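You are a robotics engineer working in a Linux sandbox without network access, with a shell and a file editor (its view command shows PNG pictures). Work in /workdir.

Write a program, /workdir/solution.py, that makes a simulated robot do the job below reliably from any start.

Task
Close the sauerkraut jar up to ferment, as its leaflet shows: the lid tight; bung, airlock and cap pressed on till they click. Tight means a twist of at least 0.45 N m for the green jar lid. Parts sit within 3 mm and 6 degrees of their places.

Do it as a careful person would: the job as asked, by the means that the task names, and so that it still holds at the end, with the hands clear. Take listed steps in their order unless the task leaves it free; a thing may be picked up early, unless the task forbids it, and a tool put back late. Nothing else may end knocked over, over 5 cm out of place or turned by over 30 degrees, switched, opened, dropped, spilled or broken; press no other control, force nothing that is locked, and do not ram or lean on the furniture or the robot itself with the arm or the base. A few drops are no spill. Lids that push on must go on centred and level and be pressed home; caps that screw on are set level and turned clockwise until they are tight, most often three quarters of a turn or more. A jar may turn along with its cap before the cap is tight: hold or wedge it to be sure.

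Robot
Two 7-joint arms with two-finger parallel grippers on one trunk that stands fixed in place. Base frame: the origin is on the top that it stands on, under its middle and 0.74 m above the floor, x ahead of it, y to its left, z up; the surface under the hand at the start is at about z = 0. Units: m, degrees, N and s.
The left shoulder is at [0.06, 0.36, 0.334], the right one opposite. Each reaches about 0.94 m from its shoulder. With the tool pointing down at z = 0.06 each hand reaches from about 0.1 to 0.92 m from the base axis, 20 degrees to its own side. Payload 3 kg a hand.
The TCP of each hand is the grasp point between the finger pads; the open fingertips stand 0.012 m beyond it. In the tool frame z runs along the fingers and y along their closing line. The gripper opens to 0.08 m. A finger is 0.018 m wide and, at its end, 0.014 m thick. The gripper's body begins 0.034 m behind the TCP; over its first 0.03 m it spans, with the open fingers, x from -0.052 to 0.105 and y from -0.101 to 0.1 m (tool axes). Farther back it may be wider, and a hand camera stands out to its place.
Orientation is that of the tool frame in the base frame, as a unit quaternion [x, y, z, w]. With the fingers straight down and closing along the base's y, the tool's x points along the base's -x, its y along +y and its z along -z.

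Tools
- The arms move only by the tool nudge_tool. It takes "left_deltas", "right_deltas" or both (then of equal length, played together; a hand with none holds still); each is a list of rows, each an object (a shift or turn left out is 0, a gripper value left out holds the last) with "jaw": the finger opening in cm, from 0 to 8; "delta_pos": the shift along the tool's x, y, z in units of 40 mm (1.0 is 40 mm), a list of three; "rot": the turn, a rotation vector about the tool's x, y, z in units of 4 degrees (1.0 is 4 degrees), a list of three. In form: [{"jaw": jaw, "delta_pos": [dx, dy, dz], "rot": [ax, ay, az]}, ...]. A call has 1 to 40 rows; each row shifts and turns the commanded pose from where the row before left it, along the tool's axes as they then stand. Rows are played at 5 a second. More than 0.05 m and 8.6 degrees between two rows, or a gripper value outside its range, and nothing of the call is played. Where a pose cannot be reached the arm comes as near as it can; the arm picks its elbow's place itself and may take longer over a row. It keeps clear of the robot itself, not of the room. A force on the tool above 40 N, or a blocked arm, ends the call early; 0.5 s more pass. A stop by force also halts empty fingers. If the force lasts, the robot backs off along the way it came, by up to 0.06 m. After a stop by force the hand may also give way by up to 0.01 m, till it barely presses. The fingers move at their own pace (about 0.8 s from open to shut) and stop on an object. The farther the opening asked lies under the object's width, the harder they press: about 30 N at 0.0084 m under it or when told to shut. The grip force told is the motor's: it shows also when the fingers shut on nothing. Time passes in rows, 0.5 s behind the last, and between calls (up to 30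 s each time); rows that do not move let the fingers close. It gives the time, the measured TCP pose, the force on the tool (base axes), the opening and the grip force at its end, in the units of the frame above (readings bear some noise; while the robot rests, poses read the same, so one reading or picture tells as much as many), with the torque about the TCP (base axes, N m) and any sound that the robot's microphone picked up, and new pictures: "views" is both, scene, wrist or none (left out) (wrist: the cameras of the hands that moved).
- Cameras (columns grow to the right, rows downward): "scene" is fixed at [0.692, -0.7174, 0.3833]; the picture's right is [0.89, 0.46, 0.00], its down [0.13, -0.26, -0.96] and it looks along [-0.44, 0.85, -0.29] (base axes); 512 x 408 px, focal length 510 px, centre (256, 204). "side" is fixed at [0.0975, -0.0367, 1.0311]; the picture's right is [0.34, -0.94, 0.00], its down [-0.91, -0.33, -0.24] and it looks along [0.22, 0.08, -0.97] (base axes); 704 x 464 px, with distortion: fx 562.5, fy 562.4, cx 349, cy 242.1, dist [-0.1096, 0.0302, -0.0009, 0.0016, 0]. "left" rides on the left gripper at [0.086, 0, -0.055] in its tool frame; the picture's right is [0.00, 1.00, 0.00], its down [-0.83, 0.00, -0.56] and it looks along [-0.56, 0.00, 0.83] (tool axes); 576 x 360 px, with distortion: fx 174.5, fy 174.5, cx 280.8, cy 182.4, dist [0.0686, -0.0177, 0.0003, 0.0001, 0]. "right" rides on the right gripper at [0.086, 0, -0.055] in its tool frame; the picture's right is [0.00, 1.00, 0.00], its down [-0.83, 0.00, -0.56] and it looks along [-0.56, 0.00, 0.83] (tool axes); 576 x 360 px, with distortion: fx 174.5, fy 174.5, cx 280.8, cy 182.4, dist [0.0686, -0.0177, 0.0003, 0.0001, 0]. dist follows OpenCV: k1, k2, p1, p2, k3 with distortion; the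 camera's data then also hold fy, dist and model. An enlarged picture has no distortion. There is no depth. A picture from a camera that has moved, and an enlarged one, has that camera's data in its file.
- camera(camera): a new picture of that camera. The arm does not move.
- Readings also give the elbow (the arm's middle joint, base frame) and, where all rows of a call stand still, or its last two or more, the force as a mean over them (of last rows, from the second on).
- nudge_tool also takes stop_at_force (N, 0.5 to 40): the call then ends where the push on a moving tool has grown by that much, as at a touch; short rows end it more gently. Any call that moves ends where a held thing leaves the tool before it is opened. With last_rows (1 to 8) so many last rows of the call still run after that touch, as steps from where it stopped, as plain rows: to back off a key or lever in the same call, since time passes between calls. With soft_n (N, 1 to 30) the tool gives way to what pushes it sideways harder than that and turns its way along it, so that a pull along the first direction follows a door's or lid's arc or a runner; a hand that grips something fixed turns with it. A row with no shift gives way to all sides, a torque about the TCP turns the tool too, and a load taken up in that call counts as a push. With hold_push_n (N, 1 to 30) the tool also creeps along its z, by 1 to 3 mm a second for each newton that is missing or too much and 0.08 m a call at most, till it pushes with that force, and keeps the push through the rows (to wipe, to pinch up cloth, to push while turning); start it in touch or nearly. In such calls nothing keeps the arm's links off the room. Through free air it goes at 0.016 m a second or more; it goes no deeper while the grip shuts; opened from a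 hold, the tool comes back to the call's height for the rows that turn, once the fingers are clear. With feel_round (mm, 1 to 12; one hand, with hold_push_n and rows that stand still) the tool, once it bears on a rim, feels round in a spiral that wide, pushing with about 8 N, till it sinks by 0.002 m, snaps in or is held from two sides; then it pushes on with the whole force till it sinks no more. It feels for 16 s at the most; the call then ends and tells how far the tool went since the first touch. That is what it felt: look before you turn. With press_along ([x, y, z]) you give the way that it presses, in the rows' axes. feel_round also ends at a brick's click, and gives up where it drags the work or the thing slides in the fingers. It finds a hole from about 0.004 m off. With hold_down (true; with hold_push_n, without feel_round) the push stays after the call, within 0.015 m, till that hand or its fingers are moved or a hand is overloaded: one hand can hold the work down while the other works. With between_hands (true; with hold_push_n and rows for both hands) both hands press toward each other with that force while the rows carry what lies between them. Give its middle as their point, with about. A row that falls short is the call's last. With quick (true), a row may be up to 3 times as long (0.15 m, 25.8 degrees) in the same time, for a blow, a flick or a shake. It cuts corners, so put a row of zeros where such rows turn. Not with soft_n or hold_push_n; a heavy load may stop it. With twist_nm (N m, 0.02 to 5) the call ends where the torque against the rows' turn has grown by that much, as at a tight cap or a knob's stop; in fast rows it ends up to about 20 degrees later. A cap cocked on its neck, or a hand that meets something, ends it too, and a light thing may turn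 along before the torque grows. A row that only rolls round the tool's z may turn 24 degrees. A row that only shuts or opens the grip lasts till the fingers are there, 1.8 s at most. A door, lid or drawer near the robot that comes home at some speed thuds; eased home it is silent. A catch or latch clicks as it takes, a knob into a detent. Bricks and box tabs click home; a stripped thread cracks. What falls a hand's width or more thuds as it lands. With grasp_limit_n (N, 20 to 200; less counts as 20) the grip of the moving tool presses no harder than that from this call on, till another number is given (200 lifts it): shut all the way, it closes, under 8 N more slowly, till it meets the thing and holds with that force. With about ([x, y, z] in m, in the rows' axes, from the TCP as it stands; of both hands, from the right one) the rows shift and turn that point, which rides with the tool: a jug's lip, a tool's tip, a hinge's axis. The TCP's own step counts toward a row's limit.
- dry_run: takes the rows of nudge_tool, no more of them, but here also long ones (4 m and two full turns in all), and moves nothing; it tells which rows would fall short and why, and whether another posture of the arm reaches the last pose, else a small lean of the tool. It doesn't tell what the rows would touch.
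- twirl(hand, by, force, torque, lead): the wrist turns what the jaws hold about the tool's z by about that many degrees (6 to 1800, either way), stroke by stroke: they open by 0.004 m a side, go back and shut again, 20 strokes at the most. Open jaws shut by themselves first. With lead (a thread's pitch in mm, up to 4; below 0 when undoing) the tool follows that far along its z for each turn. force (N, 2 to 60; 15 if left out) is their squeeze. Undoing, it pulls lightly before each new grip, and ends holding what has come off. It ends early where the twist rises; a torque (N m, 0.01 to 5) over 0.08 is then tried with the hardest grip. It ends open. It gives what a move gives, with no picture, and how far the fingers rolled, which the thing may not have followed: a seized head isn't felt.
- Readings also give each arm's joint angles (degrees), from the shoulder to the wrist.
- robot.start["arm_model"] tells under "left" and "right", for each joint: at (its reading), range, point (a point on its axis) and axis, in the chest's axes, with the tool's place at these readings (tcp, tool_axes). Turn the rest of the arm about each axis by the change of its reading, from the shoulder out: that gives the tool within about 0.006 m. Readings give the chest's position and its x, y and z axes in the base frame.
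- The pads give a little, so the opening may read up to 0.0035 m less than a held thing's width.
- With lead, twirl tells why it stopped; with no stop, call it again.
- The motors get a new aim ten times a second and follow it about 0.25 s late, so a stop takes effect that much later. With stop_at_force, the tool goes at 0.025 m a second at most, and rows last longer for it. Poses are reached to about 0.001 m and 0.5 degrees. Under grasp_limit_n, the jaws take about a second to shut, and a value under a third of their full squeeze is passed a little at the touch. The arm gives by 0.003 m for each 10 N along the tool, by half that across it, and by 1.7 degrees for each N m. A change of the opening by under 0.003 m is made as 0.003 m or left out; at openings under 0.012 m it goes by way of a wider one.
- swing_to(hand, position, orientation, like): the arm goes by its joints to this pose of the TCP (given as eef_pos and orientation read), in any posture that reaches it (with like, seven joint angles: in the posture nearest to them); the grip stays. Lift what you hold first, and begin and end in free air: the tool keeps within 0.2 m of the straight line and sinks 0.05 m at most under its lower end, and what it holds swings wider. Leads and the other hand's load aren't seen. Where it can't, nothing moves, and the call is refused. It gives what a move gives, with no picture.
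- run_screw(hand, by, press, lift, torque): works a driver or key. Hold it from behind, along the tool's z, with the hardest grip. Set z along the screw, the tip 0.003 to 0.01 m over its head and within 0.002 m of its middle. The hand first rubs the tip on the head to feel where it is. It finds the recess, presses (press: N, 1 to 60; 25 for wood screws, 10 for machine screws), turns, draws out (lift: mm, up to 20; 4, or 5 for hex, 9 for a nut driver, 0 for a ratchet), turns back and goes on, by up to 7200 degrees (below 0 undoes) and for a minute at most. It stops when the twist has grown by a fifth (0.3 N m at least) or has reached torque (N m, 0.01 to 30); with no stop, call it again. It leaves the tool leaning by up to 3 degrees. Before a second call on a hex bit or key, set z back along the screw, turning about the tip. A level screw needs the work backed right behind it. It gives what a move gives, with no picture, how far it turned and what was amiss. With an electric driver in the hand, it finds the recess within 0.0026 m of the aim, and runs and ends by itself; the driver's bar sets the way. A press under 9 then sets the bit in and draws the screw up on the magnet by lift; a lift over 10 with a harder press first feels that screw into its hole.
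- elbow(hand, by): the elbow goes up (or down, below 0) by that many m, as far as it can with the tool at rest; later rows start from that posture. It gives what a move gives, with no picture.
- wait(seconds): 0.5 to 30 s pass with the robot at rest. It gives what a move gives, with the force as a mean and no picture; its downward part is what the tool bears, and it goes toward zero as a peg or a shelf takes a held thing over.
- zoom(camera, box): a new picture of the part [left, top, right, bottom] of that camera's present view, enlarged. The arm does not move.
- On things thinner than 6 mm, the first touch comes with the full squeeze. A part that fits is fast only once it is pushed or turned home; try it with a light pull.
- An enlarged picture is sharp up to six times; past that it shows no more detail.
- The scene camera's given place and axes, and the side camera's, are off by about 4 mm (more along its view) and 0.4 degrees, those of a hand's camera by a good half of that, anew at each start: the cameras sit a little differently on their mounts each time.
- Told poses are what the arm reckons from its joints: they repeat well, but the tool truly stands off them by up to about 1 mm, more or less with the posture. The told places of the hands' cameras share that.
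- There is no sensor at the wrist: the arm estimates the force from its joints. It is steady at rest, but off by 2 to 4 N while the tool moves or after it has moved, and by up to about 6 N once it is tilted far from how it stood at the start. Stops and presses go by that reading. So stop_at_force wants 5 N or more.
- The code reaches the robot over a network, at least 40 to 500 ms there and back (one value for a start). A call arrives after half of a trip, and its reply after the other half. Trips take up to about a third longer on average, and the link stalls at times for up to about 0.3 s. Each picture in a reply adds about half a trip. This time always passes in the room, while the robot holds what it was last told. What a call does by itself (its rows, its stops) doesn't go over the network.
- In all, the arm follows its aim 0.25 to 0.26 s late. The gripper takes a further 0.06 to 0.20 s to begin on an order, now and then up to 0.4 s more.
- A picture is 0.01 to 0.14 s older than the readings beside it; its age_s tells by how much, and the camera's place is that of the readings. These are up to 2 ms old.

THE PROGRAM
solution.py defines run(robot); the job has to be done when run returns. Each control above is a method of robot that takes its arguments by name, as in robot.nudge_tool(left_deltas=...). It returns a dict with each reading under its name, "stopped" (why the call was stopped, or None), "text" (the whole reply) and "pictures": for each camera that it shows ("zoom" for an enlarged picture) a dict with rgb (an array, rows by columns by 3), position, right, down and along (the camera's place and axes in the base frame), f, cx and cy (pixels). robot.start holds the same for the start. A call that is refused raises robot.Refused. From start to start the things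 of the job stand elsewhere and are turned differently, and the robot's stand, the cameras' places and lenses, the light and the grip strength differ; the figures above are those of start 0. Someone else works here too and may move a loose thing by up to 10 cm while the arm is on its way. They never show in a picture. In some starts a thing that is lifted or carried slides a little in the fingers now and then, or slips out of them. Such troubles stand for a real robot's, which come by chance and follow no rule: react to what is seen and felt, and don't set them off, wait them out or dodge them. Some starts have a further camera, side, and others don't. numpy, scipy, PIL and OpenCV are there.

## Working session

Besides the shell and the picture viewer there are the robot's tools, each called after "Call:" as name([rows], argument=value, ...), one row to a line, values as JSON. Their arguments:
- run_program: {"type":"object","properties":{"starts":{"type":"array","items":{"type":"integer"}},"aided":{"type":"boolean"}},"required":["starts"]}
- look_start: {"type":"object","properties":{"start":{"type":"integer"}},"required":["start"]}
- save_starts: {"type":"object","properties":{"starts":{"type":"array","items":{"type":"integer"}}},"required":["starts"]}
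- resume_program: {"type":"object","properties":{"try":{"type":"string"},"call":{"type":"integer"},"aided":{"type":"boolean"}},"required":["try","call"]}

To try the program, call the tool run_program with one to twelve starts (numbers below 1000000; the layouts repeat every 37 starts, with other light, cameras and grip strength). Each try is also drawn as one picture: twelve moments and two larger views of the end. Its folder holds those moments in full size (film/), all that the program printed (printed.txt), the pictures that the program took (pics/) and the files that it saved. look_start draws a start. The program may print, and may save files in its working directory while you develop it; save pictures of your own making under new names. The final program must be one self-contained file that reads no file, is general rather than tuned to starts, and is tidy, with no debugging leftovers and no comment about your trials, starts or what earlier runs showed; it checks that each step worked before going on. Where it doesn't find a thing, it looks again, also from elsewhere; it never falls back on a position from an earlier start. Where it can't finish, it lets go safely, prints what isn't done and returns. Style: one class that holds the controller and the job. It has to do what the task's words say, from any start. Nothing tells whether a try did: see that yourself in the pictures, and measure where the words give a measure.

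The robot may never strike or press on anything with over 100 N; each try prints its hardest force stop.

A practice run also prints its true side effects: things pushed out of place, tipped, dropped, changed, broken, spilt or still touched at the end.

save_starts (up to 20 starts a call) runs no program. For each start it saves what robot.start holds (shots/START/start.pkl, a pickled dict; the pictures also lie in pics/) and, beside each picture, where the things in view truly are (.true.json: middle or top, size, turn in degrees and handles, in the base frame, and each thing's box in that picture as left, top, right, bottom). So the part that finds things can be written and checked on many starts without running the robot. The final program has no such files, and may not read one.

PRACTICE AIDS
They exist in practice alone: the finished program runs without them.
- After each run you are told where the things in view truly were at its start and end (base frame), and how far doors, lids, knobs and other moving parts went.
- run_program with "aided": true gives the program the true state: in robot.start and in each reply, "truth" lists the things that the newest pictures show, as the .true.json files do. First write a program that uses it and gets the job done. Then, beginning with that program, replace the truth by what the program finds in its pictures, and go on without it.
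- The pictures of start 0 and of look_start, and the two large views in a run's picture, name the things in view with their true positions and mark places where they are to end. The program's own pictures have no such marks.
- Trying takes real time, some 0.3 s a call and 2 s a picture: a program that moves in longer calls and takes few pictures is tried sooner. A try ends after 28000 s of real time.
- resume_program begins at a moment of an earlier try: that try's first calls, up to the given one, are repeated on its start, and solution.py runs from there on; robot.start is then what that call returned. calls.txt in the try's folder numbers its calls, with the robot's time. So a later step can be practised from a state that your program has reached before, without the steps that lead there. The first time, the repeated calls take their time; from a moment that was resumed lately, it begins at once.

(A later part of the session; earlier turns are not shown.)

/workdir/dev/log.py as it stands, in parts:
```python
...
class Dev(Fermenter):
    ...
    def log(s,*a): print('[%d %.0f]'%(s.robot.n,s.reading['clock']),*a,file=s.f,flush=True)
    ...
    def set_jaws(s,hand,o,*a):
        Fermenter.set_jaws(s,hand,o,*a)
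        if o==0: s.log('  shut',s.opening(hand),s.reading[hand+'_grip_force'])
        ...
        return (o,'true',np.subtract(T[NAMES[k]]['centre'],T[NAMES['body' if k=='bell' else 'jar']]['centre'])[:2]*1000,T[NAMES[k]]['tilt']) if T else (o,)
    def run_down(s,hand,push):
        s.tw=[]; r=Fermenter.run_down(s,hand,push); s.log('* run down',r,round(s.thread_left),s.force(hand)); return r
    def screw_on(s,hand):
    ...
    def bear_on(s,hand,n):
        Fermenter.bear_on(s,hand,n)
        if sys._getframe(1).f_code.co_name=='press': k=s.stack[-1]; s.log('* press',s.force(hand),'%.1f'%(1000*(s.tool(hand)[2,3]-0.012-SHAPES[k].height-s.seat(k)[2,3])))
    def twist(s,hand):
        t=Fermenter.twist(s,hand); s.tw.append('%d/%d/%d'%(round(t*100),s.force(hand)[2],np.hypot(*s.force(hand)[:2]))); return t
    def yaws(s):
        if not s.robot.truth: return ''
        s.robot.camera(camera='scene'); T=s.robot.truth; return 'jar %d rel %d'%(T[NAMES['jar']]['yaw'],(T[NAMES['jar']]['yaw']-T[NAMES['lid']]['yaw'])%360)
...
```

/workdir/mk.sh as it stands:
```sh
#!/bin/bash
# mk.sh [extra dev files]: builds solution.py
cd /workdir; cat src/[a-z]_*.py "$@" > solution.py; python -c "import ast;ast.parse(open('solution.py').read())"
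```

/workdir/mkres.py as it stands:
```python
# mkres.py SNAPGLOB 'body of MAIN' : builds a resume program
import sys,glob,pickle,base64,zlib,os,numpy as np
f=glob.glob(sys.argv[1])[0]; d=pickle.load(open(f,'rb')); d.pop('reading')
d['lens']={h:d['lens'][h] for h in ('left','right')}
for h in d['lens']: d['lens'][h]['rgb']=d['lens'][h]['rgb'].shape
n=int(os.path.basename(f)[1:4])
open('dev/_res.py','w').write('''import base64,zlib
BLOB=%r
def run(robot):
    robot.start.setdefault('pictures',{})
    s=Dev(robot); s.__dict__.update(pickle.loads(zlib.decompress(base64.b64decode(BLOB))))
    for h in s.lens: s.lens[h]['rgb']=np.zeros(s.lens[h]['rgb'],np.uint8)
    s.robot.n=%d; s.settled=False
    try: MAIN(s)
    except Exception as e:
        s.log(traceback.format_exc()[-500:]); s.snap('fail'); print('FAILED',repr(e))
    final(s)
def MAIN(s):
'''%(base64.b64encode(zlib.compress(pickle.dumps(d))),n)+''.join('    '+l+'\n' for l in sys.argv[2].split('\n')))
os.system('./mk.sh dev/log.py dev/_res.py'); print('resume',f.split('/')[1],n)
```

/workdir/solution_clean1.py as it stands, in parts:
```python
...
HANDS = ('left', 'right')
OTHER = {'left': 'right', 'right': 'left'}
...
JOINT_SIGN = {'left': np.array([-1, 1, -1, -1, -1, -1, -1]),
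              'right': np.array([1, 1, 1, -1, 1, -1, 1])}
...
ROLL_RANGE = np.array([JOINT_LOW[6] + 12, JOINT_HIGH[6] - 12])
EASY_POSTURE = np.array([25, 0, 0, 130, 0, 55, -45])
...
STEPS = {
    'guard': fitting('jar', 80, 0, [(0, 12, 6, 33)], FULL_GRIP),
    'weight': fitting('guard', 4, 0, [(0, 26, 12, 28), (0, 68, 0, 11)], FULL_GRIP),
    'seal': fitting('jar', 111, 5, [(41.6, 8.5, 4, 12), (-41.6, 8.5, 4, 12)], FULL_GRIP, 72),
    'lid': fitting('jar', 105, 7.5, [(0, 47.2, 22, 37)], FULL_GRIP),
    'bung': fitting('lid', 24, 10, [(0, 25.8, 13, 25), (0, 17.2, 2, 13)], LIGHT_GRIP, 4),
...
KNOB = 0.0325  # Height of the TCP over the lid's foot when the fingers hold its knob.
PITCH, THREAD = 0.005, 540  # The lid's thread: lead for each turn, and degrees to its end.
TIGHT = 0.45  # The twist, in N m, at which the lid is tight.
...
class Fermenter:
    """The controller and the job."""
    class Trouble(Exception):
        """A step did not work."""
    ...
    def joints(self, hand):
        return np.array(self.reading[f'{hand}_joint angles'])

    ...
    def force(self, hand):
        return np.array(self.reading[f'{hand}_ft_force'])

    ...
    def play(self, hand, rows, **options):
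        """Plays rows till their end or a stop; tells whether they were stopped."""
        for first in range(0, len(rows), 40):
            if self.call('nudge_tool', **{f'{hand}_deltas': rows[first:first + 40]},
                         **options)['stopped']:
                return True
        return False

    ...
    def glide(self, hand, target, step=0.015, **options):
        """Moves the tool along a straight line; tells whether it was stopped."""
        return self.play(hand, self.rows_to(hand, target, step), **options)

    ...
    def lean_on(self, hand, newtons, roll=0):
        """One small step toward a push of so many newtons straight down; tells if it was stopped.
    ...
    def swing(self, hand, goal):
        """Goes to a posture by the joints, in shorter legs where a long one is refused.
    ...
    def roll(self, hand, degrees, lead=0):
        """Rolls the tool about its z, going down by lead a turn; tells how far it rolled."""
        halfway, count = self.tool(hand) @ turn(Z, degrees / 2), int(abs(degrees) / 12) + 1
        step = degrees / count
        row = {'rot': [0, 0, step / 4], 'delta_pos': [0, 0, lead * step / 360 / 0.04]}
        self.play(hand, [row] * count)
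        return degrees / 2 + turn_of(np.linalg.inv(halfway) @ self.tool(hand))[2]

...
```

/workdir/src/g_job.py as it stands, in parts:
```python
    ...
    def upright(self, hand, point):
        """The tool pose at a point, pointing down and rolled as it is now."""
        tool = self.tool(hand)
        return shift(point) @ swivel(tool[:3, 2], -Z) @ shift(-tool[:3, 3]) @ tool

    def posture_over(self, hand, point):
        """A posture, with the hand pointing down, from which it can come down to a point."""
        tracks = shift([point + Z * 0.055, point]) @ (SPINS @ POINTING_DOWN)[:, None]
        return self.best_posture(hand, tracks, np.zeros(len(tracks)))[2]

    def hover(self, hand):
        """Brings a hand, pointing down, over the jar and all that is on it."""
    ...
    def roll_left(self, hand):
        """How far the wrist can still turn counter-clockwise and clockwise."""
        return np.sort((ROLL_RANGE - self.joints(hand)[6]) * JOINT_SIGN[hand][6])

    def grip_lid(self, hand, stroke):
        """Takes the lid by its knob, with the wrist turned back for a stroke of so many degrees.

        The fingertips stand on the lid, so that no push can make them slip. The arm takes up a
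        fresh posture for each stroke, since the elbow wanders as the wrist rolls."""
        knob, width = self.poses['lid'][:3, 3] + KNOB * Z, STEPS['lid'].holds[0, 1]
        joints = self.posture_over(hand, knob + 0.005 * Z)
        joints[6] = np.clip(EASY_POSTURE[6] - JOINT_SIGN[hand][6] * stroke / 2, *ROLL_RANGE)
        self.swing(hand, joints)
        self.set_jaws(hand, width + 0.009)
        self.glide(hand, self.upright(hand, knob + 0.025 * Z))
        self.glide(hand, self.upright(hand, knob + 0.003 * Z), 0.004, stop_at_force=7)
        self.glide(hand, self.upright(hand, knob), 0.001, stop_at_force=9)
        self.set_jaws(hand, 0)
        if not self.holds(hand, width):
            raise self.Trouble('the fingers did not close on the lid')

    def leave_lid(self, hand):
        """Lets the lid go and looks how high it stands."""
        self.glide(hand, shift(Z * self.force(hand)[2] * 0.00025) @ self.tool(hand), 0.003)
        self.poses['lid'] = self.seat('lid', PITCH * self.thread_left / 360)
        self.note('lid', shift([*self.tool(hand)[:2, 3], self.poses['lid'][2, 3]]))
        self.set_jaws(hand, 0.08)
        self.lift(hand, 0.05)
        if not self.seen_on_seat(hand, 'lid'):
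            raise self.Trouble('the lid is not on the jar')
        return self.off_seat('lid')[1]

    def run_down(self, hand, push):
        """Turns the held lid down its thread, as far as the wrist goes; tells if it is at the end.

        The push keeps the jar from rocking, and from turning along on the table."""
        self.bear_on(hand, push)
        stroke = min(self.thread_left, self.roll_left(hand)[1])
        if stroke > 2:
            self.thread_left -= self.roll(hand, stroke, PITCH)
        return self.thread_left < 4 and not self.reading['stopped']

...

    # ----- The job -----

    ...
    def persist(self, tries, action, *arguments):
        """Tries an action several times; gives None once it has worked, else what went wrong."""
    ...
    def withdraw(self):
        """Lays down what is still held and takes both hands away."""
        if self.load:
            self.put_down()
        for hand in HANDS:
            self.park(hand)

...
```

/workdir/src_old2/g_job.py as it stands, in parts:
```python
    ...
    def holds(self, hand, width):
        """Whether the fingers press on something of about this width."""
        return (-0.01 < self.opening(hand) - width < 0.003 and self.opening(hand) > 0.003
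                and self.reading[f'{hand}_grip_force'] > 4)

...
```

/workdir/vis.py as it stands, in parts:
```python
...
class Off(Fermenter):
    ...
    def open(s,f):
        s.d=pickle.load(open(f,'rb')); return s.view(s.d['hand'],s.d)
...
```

Call:
resume_program(try="082_start110", call=217, aided=true)

```text
start 110: the program ran to its end; ended at 494 s after 164 calls; force stops 0; side effects: none; picture: runs/083_start110/film.png
truly, at the start (base frame, m): sauerkraut jar middle [0.421, 0.048, 0.059], turned -3.0 degrees; cabbage guard middle [0.253, 0.397, 0.027], turned -84.0 degrees; stoneware weight middle [0.228, 0.249, 0.021], turned 94.0 degrees; jar seal middle [0.514, 0.388, 0.011], turned -36.0 degrees; airlock bell middle [0.352, -0.157, 0.027], turned 151.0 degrees; green jar lid middle [0.349, 0.23, 0.028], turned 96.0 degrees; rubber bung middle [0.287, -0.046, 0.013], turned 59.0 degrees; airlock body middle [0.559, -0.228, 0.018], turned -9.0 degrees; airlock cap middle [0.291, -0.22, 0.016], turned -164.0 degrees; fermenting jar leaflet middle [0.618, 0.066, 0.133], turned -87.0 degrees; jar parts board middle [0.366, 0.286, 0.005], turned -92.0 degrees; airlock board middle [0.352, -0.168, 0.017], turned -86.0 degrees
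truly, at the end (base frame, m): sauerkraut jar middle [0.424, 0.047, 0.059], turned -51.0 degrees; cabbage guard middle [0.424, 0.046, 0.097], turned -117.0 degrees; stoneware weight middle [0.424, 0.047, 0.098], turned -22.0 degrees; jar seal middle [0.425, 0.047, 0.117], turned -160.0 degrees; airlock bell middle [0.352, -0.157, 0.027], turned 151.0 degrees; green jar lid middle [0.424, 0.047, 0.123], turned -116.0 degrees; rubber bung middle [0.287, -0.046, 0.013], turned 59.0 degrees; airlock body middle [0.559, -0.228, 0.018], turned -9.0 degrees; airlock cap middle [0.291, -0.22, 0.016], turned -164.0 degrees; fermenting jar leaflet middle [0.618, 0.066, 0.133], turned -87.0 degrees; airlock board middle [0.352, -0.168, 0.017], turned -86.0 degrees; jar parts board middle [0.366, 0.286, 0.005], turned -92.0 degrees
12 T 0.22 sd 0.15 F 11.7 side 1.2 rel 63.25 jar -7 [ -6 -12  14  41  31   3] [11 14 11 10 11 12] [59 60 62 63 64 64] [ 1. -1.] -92.7
12 T 0.22 sd 0.11 F 12.3 side 1.5 rel 63.80 jar -16 [19 15 10 13 15  3 34 28 30 32 33 19] [11 11 11 11 11 10 15 15 12 11 12 12] [64 63 63 64 64 64 64 63 64 64 64 64] [ 1. -1.] -101.6
18 T 0.27 sd 0.14 F 18.0 side 1.9 rel 64.10 jar -24 [38 19 40 43  8 41 25 37 36 18 18  0] [17 17 17 17 11 21 19 20 17 16 17 20] [64 64 64 64 64 64 64 64 64 64 64 65] [ 1. -1.] -110.5
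24 T 0.43 sd 0.20 F 23.9 side 1.9 rel 64.20 jar -33 [ 45  42  48  49  40  54  61  53  48  53 -15  40] [22 22 22 23 22 22 25 24 21 24 24 26] [64 64 64 64 64 64 64 64 65 64 65 64] [ 1. -1.] -118.5
30 T 0.63 sd 0.08 F 29.5 side 1.9 rel 64.30 jar -41 [48 51 51 61 67 70 70 62 76 62 54 54] [29 28 28 30 31 30 27 29 30 28 29 28] [65 64 64 65 64 64 64 65 64 64 64 65] [ 1. -1.] -127.5
34 T 0.59 sd 0.16 F 33.8 side 1.1 rel 64.80 jar -50 [ 59 -46  30  53  50  70  84  69  62  66  66  36] [31 39 33 33 34 32 34 35 32 33 35 33] [65 65 65 65 64 64 65 65 65 65 65 65] [ 0. -2.] -136.5
free air -0.23 sd 0.05 [-11 -13 -26 -26 -20 -24 -28 -25 -19 -25 -18 -32 -27 -25 -28 -26] [ 2.7 -1.1  1. ]
```

```bash
cd /workdir; sed -i 's/for P,n,r in .*/for P,n,r in ((12,6,2),(12,10,0.8),(24,14,0.8),(32,14,0.8)):/' dev/x2.txt; cat >> dev/x2.txt <<'E'
for big in (60,60):
    s.roll(h,-big); s.roll(h,10); T=[]
    for i in range(8):
        s.play(h,[{'rot':[0,0,0.1]}]*2); T.append(s.reading[h+'_torque'][2])
    print(h,'free air %.2f sd %.2f'%(np.mean(T),np.std(T)),np.int32(np.array(T)*100),s.force(h),s.joints(h))
E
python mkres.py 'runs/082_start110/s157_add_lid.pkl' "$(cat dev/x2.txt)"
```

```text
resume 082_start110 157
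```

Call:
resume_program(try="079_start42", call=200, aided=true)

```text
start 42: the program ran to its end; ended at 405 s after 141 calls; force stops 0; side effects: none; picture: runs/084_start42/film.png
truly, at the start (base frame, m): sauerkraut jar middle [0.341, 0.025, 0.059], turned -91.0 degrees; cabbage guard middle [0.258, 0.362, 0.027], turned 163.0 degrees; stoneware weight middle [0.242, 0.204, 0.024], turned 170.0 degrees; jar seal middle [0.418, 0.346, 0.015], turned -23.0 degrees; airlock bell middle [0.422, -0.287, 0.01], turned -3.0 degrees; green jar lid middle [0.405, 0.168, 0.028], turned -96.0 degrees; rubber bung middle [0.442, -0.097, 0.013], turned 112.0 degrees; airlock body middle [0.277, -0.09, 0.018], turned 101.0 degrees; airlock cap middle [0.269, -0.237, 0.014], turned 132.0 degrees; fermenting jar leaflet middle [0.623, -0.027, 0.133], turned -89.0 degrees; airlock board middle [0.355, -0.19, 0.017], turned -90.0 degrees; jar parts board middle [0.352, 0.234, 0.005], turned -96.0 degrees
truly, at the end (base frame, m): sauerkraut jar middle [0.344, 0.021, 0.059], turned -126.0 degrees; cabbage guard middle [0.344, 0.021, 0.097], turned 108.0 degrees; stoneware weight middle [0.345, 0.022, 0.098], turned 170.0 degrees; jar seal middle [0.344, 0.02, 0.117], turned -99.0 degrees; airlock bell middle [0.422, -0.287, 0.01], turned -3.0 degrees; green jar lid middle [0.344, 0.021, 0.123], turned 44.0 degrees; rubber bung middle [0.442, -0.097, 0.013], turned 112.0 degrees; airlock body middle [0.277, -0.09, 0.018], turned 101.0 degrees; airlock cap middle [0.269, -0.237, 0.014], turned 132.0 degrees; jar parts board middle [0.352, 0.234, 0.005], turned -96.0 degrees; airlock board middle [0.355, -0.19, 0.017], turned -90.0 degrees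; fermenting jar leaflet middle [0.623, -0.027, 0.133], turned -89.0 degrees
12 T 0.52 sd 0.11 F 11.5 side 2.7 rel 187.50 jar -97 [18 37 55 66 36 52] [12 12 11 14 10  9] [185 187 187 188 187 188] [0. 0.] -136.0
12 T 0.40 sd 0.05 F 12.0 side 2.4 rel 188.88 jar -104 [52 45 42 44 38 44 34 49 36 33] [10 10 12 11 12 12 13 12 10 10] [189 189 189 188 189 189 189 189 189 189] [0. 0.] -143.9
24 T 0.62 sd 0.11 F 24.0 side 1.6 rel 189.58 jar -115 [73 63 49 69 56 62 70 79 73 65 62 41 71 50] [23 23 24 22 21 25 22 25 21 24 24 25 24 24] [189 189 189 190 190 190 189 190 190 190 189 189 190 189] [0. 0.] -154.7
32 T 0.79 sd 0.16 F 32.1 side 1.8 rel 189.83 jar -125 [90 87 78 87 92 82 95 63 95 67 65 42 87 92] [32 32 32 33 30 30 34 30 32 31 33 30 33 31] [189 190 190 189 190 190 190 190 190 190 190 190 190 189] [0. 0.] -165.0
free air -0.07 sd 0.05 [ -8  -8 -12 -13 -14 -12  -9  -6  -2  -7  -6  -7  -6  -2   3   4] [ 2.  -0.9  0.9]
left free air 0.11 sd 0.06 [22 17 13  7  4  5 11  9] [ 1.9 -0.5  1.9] [  21.5   -1.5   28.7  149.     0.8   32.1 -119.1]
left free air 0.04 sd 0.02 [7 6 4 3 4 0 3 2] [ 1.5 -0.7  1.7] [ 21.   -1.6  29.1 148.9   0.9  32.5 -75.4]
```

Call:
resume_program(try="079_start55", call=195, aided=true)

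```text
start 55: the program ran to its end; ended at 387 s after 158 calls; force stops 3, the hardest at 49 N; side effects: none; picture: runs/085_start55/film.png
truly, at the start (base frame, m): sauerkraut jar middle [0.239, 0.053, 0.059], turned 84.0 degrees; cabbage guard middle [0.192, 0.386, 0.027], turned 38.0 degrees; stoneware weight middle [0.214, 0.223, 0.024], turned 132.0 degrees; jar seal middle [0.308, 0.41, 0.015], turned -62.0 degrees; airlock bell middle [0.265, -0.079, 0.027], turned -41.0 degrees; green jar lid middle [0.36, 0.257, 0.028], turned -74.0 degrees; rubber bung middle [0.227, -0.134, 0.022], turned 173.0 degrees; airlock body middle [0.36, -0.133, 0.027], turned 45.0 degrees; airlock cap middle [0.257, -0.183, 0.016], turned -80.0 degrees; fermenting jar leaflet middle [0.572, 0.03, 0.133], turned -93.0 degrees; jar parts board middle [0.285, 0.298, 0.005], turned -74.0 degrees; airlock board middle [0.292, -0.135, 0.017], turned -80.0 degrees
truly, at the end (base frame, m): sauerkraut jar middle [0.235, 0.053, 0.059], turned 53.0 degrees; cabbage guard middle [0.235, 0.054, 0.097], turned 11.0 degrees; stoneware weight middle [0.235, 0.054, 0.098], turned 140.0 degrees; jar seal middle [0.236, 0.054, 0.117], turned -63.0 degrees; airlock bell middle [0.265, -0.079, 0.027], turned -41.0 degrees; green jar lid middle [0.235, 0.053, 0.123], turned 70.0 degrees; rubber bung middle [0.227, -0.134, 0.022], turned 173.0 degrees; airlock body middle [0.36, -0.133, 0.027], turned 45.0 degrees; airlock cap middle [0.257, -0.183, 0.016], turned -80.0 degrees; airlock board middle [0.292, -0.135, 0.017], turned -80.0 degrees; jar parts board middle [0.285, 0.298, 0.005], turned -74.0 degrees; fermenting jar leaflet middle [0.572, 0.03, 0.133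], turned -93.0 degrees
STOP stopped in row 2 (left hand): the force on the tool passed its limit at 40 N (the readings are from after the stop); the commanded pose is now the mea
12 T 0.40 sd 0.13 F 12.4 side 2.3 rel 342.25 jar 78 [-3 18 60 38 38 25] [ 0 10 11 12 12 13] [339 340 342 342 343 342] [0. 0.] -131.4
12 T 0.39 sd 0.06 F 12.3 side 2.0 rel 342.62 jar 71 [39 34 43 34 40 28 49 44 35 39] [12 12 10 11 12 12 13 12 14  9] [342 342 342 343 343 343 342 342 343 343] [0. 1.] -138.7
24 T 0.58 sd 0.10 F 24.1 side 2.0 rel 342.92 jar 61 [45 60 61 51 69 53 59 61 65 46 76 39 56 56] [23 23 23 23 26 22 22 25 23 26 22 23 23 25] [342 343 342 343 343 343 343 343 343 343 343 343 343 343] [0. 0.] -148.7
STOP stopped in row 2 (left hand): the force on the tool passed its limit at 45 N (the readings are from after the stop); the commanded pose is now the mea
STOP stopped in row 2 (left hand): the force on the tool passed its limit at 49 N (the readings are from after the stop); the commanded pose is now the mea
32 T 0.71 sd 0.30 F 29.1 side 2.9 rel 343.58 jar 55 [79  4 28 88 79 98 68 87 84 97 -1 46 76 97] [30  0 31 30 30 35 31 31 29 34  0 31 31 31] [344 343 343 344 343 343 344 343 343 344 344 344 344 344] [0. 0.] -154.8
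free air -0.06 sd 0.06 [-11  -7  -5   0  -5  -6 -16 -10 -13 -19  -6   1  -5  -2  -6   8] [-0.5  0.1 -1. ]
left free air -0.00 sd 0.05 [ 7 -4 -6 -7  2  4  4 -2] [ 0.3  0.3 -0.8] [  70.6  -15.9  -11.8  165.1   -6.7   30.3 -108.6]
left free air -0.07 sd 0.05 [-12 -14 -11  -2  -6  -4   0  -3] [ 0.2 -0.5 -0.3] [ 65.5 -15.7  -6.  165.2  -3.1  30.1 -67.6]
```

Call:
resume_program(try="079_start38", call=209, aided=true)

```text
start 38: the program ran to its end; ended at 403 s after 152 calls; force stops 2, the hardest at 53 N; side effects: none; picture: runs/086_start38/film.png
truly, at the start (base frame, m): sauerkraut jar middle [0.284, 0.055, 0.059], turned 57.0 degrees; cabbage guard middle [0.196, 0.396, 0.027], turned 123.0 degrees; stoneware weight middle [0.227, 0.227, 0.024], turned -106.0 degrees; jar seal middle [0.318, 0.462, 0.011], turned -14.0 degrees; airlock bell middle [0.264, -0.099, 0.027], turned -46.0 degrees; green jar lid middle [0.369, 0.242, 0.028], turned -88.0 degrees; rubber bung middle [0.394, -0.231, 0.013], turned 81.0 degrees; airlock body middle [0.361, -0.117, 0.027], turned -62.0 degrees; airlock cap middle [0.221, -0.205, 0.013], turned 57.0 degrees; fermenting jar leaflet middle [0.566, 0.097, 0.133], turned -93.0 degrees; airlock board middle [0.305, -0.14, 0.017], turned -90.0 degrees
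truly, at the end (base frame, m): sauerkraut jar middle [0.285, 0.054, 0.059], turned 27.0 degrees; cabbage guard middle [0.285, 0.055, 0.097], turned 37.0 degrees; stoneware weight middle [0.285, 0.055, 0.098], turned -151.0 degrees; jar seal middle [0.285, 0.053, 0.117], turned -113.0 degrees; airlock bell middle [0.264, -0.099, 0.027], turned -46.0 degrees; green jar lid middle [0.285, 0.054, 0.123], turned 29.0 degrees; rubber bung middle [0.394, -0.231, 0.013], turned 81.0 degrees; airlock body middle [0.361, -0.117, 0.027], turned -62.0 degrees; airlock cap middle [0.221, -0.205, 0.013], turned 57.0 degrees; airlock board middle [0.305, -0.14, 0.017], turned -90.0 degrees; fermenting jar leaflet middle [0.566, 0.097, 0.133], turned -93.0 degrees; jar parts board middle [0.307, 0.3, 0.005], turned -88.0 degrees
12 T 0.56 sd 0.13 F 11.9 side 1.9 rel 357.25 jar 52 [37 44 64 68 55 35] [12 10 11 11 11 13] [353 355 357 357 357 358] [0. 1.] -136.7
12 T 0.42 sd 0.07 F 12.0 side 1.9 rel 357.25 jar 44 [36 44 30 42 48 45 33 53 41 47] [11 12 11 13 10 13 13 10 13 10] [357 357 357 357 357 357 357 358 358 357] [0. 1.] -144.6
24 T 0.74 sd 0.06 F 24.0 side 1.4 rel 357.83 jar 35 [64 64 64 89 78 74 71 72 77 68 74 72 77 68] [22 23 23 23 23 26 23 22 26 23 22 25 22 25] [358 358 357 358 358 357 358 358 358 358 358 358 358 358] [0. 1.] -154.9
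STOP stopped in row 2 (left hand): the force on the tool passed its limit at 44 N (the readings are from after the stop); the commanded pose is now the mea
STOP stopped in row 2 (left hand): the force on the tool passed its limit at 53 N (the readings are from after the stop); the commanded pose is now the mea
32 T 0.68 sd 0.35 F 26.0 side 2.6 rel 358.25 jar 29 [ 99  98   8  24  86  89  75  93  97  20  27  87 105 101] [29 32  1 30 30 32 29 31 32  0 30 32 31 31] [358 358 358 358 358 358 358 358 359 358 358 358 359 359] [0. 0.] -161.7
free air -0.00 sd 0.03 [-3 -4 -1 -2  1 -4 -3 -1 -3  4  0 -2  1  7  2  4] [ 1.8 -0.6 -0.9]
left free air -0.05 sd 0.03 [-7 -8 -8 -9 -3 -3 -4  0] [ 1.2 -0.3  1.4] [  52.7  -10.8    0.9  160.5    0.    29.8 -114. ]
left free air 0.03 sd 0.02 [ 6  6  4  2 -1  0  3  4] [ 1.7 -1.4  0.1] [ 47.2 -10.8   6.9 160.3   2.6  30.3 -72.6]
```

Call:
resume_program(try="082_start104", call=212, aided=true)

```text
start 104: the program ran to its end; ended at 587 s after 155 calls; force stops 2, the hardest at 45 N; side effects: none; picture: runs/087_start104/film.png
truly, at the start (base frame, m): sauerkraut jar middle [0.333, 0.046, 0.059], turned -77.0 degrees; cabbage guard middle [0.24, 0.314, 0.025], turned -92.0 degrees; stoneware weight middle [0.312, 0.212, 0.024], turned -88.0 degrees; jar seal middle [0.499, 0.4, 0.011], turned -63.0 degrees; airlock bell middle [0.383, -0.03, 0.01], turned 4.0 degrees; green jar lid middle [0.437, 0.217, 0.028], turned -88.0 degrees; rubber bung middle [0.319, -0.14, 0.022], turned 52.0 degrees; airlock body middle [0.385, -0.343, 0.018], turned 86.0 degrees; airlock cap middle [0.283, -0.225, 0.012], turned -40.0 degrees; fermenting jar leaflet middle [0.633, 0.053, 0.133], turned -88.0 degrees; jar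 parts board middle [0.375, 0.276, 0.005], turned -88.0 degrees; airlock board middle [0.355, -0.14, 0.017], turned -90.0 degrees
truly, at the end (base frame, m): sauerkraut jar middle [0.333, 0.041, 0.059], turned -106.0 degrees; cabbage guard middle [0.331, 0.043, 0.097], turned -99.0 degrees; stoneware weight middle [0.332, 0.043, 0.098], turned 80.0 degrees; jar seal middle [0.333, 0.041, 0.117], turned -135.0 degrees; airlock bell middle [0.383, -0.03, 0.01], turned 4.0 degrees; green jar lid middle [0.333, 0.041, 0.123], turned 8.0 degrees; rubber bung middle [0.319, -0.14, 0.022], turned 52.0 degrees; airlock body middle [0.385, -0.343, 0.018], turned 86.0 degrees; airlock cap middle [0.283, -0.225, 0.012], turned -40.0 degrees; airlock board middle [0.355, -0.14, 0.017], turned -90.0 degrees; jar parts board middle [0.375, 0.276, 0.005], turned -88.0 degrees; fermenting jar leaflet middle [0.633, 0.053, 0.133], turned -88.0 degrees
12 T 0.15 sd 0.11 F 11.4 side 3.2 rel 239.75 jar -85 [ 5 12  9  3 16 32] [14 12 12 11 10 11] [233 235 237 239 241 242] [-2.  2.] -137.6
12 T 0.43 sd 0.13 F 11.8 side 1.7 rel 244.38 jar -90 [46 45 55 54 52 57 32 32 22 41] [13 10 11 12 12 12 10 14 10  9] [243 244 244 244 245 244 245 244 245 244] [-2.  2.] -144.9
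24 T 0.64 sd 0.11 F 23.5 side 2.3 rel 245.08 jar -99 [72 76 47 71 57 82 56 62 75 48 62 54 82 66] [22 22 23 23 23 23 24 23 24 23 23 23 23 23] [245 245 245 245 245 245 245 245 245 245 246 245 245 245] [-2.  2.] -155.6
STOP stopped in row 2 (left hand): the force on the tool passed its limit at 45 N (the readings are from after the stop); the commanded pose is now the mea
STOP stopped in row 2 (left hand): the force on the tool passed its limit at 40 N (the readings are from after the stop); the commanded pose is now the mea
32 T 0.54 sd 0.36 F 26.7 side 1.9 rel 245.92 jar -106 [77 66 75 92 81 82 69 67 86 -5  0 74 -8 40] [30 30 30 33 33 31 31 32 34  0 31 30  0 30] [246 246 246 245 246 246 246 246 246 246 246 246 246 246] [-2.  2.] -163.5
free air 0.02 sd 0.04 [ 0 -4 -1  4  3  0  0 -1 -4  1  3  1  6  8  5  8] [-0.7 -1.3  0.8]
left free air 0.12 sd 0.02 [14 12 13  8 10 14 13  8] [-0.3 -1.9 -0.1] [  27.    -5.3   23.1  153.5    4.2   31.3 -116.5]
left free air 0.04 sd 0.02 [2 4 4 5 3 2 6 9] [ 0.2 -1.2 -0.3] [ 24.4  -5.4  25.8 153.5   4.6  31.1 -73. ]
```

```bash
cd /workdir; cp -r src src_old7; python - <<'E'
p='src/g_job.py'; s=open(p).read()
a=s.index("    def grip_lid(self, hand, stroke):"); b=s.index("    def leave_lid(self, hand):")
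s=s[:a]+'''    def over_lid(self, hand):
        """Brings the open fingers over the lid's knob, with the wrist turned back for a stroke.

        The arm takes up a fresh posture each time, since the elbow wanders as the wrist rolls."""
        knob, stroke = self.poses['lid'][:3, 3] + KNOB * Z, self.thread_left + 90
        joints = self.posture_over(hand, knob + 0.005 * Z)
        joints[6] = np.clip(EASY_POSTURE[6] - JOINT_SIGN[hand][6] * stroke / 2, *ROLL_RANGE)
        self.swing(hand, joints)
        self.set_jaws(hand, STEPS['lid'].holds[0, 1] + 0.009)
        self.glide(hand, self.upright(hand, knob + 0.025 * Z))

    def idle_twist(self, hand):
        """The twist that the arm reads in this posture as it rolls with nothing in its hand."""
        twists = []
        for _ in range(8):
            self.roll(hand, 0.8)
            twists.append(self.twist(hand))
        return np.mean(twists[2:])

    def grip_lid(self, hand, push):
        """Takes the lid by its knob and pushes it down.

        The fingertips stand on the lid, so that the push cannot make them slip. The push keeps
        the jar from rocking, and from turning along on the table."""
        knob = self.poses['lid'][:3, 3] + KNOB * Z
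        self.glide(hand, self.upright(hand, knob + 0.003 * Z), 0.004, stop_at_force=7)
        self.glide(hand, self.upright(hand, knob), 0.001, stop_at_force=9)
        self.set_jaws(hand, 0)
        if not self.holds(hand, STEPS['lid'].holds[0, 1]):
            raise self.Trouble('the fingers did not close on the lid')
        self.bear_on(hand, push)

'''+s[b:]
a=s.index("    def run_down(self, hand, push):"); b=s.index("    # ----- The job -----")
s=s[:a]+'''    def run_down(self, hand):
        """Turns the lid down its thread, as far as the wrist goes."""
        self.grip_lid(hand, 11)
        self.thread_left -= self.roll(hand, min(self.thread_left, self.roll_left(hand)[1]), PITCH)

    def twist_tight(self, hand, push):
        """Turns the lid on in small steps; tells whether the twist is surely enough.

        The push is doubled once the twist rises. Single readings of the twist are rough, so
        the fewer there are, the more their mean has to pass what is needed."""
        idle, twists = self.idle_twist(hand), []
        self.grip_lid(hand, push)
        for _ in range(40):
            load = (2 * push, 0.8) if twists else (push, 2)
            if len(twists) == 14 or self.roll_left(hand)[1] < -4 or self.lean_on(hand, *load):
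                break
            twists.append(self.twist(hand) - idle)
            if np.mean(twists[-3:]) < TIGHT / 2:
                twists = []
            if any(np.mean(twists[-count:]) > TIGHT + 0.3 / np.sqrt(count)
                   for count in range(3, len(twists) + 1)):
                return True
        return False

    def screw_on(self, hand):
        for push in np.linspace(12, 14.5, 8):
            self.over_lid(hand)
            tight = False
            if self.thread_left > 10:
                self.run_down(hand)
            else:
                tight = self.twist_tight(hand, push)
            height = self.leave_lid(hand)
            if tight and height < 0.002:
                return
            self.thread_left = np.clip(self.thread_left, *np.maximum(
                (height + np.array([-0.002, 0.003])) / PITCH * 360, 0))
        raise self.Trouble('the lid does not get tight')

'''+s[b:]
open(p,'w').write(s)
p='dev/log.py'; s=open(p).read()
s=s.replace('''    def run_down(s,hand,push):
        s.tw=[]; r=Fermenter.run_down(s,hand,push); s.log('* run down',r,round(s.thread_left),s.force(hand)); return r''','''    def run_down(s,hand):
        s.tw=[]; Fermenter.run_down(s,hand); s.log('* run down',round(s.thread_left),s.force(hand))
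    def idle_twist(s,hand):
        s.tw=[]; s.idle=Fermenter.idle_twist(s,hand); s.log('* TWIST idle %.2f'%s.idle,[t.split('/')[0] for t in s.tw],s.joints(hand)); s.tw=[]; return s.idle''')
open(p,'w').write(s)
E
cat > dev/exp2.py <<'E'
def MAIN(s):
    s.persist(2,s.survey)
    for n in list(STEPS)[:4]: assert not s.persist(12,s.add,n)
    h=s.hand
    for k in range(4):
        s.thread_left=0; s.shunned={x:[] for x in HANDS}
        if k%2: s.shunned[h]=[s.joints(h)]
        if k==2: h=OTHER[h]; s.hover(h)
        s.over_lid(h); idle=s.idle_twist(h); s.grip_lid(h,12); s.tw=[]; T=[]; F=[]; R=[]
        for i in range(16):
            if s.lean_on(h,24,1.2 if i<5 else 0.8): break
            T.append(s.twist(h)); F.append(s.force(h)[2])
            if i>=8 and k==0: R.append(int(s.yaws().split()[-1]))
        s.log('@ cal',h,'idle %.2f slip %.2f net %.2f F %.0f n %d'%(idle,np.mean(T[6:]),np.mean(T[6:])-idle,np.mean(F[6:]),len(T)),np.mean(R) if R else '')
        s.leave_lid(h)
    s.withdraw()
E
./mk.sh dev/log.py dev/exp2.py; awk 'length>100' src/*.py | wc -l; grep -n "thread_left" src/*.py
```

```text
0
src/e_move.py:21:        self.thread_left = THREAD
src/g_job.py:396:        knob, stroke = self.poses['lid'][:3, 3] + KNOB * Z, self.thread_left + 90
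src/g_job.py:427:        self.poses['lid'] = self.seat('lid', PITCH * self.thread_left / 360)
src/g_job.py:438:        self.thread_left -= self.roll(hand, min(self.thread_left, self.roll_left(hand)[1]), PITCH)
src/g_job.py:463:            if self.thread_left > 10:
src/g_job.py:470:            self.thread_left = np.clip(self.thread_left, *np.maximum(
src/g_job.py:484:            self.clicked, self.thread_left = False, THREAD
src/g_job.py:486:        if not self.sits_well(self.hand, name) and not self.clicked and self.thread_left >= THREAD:
```

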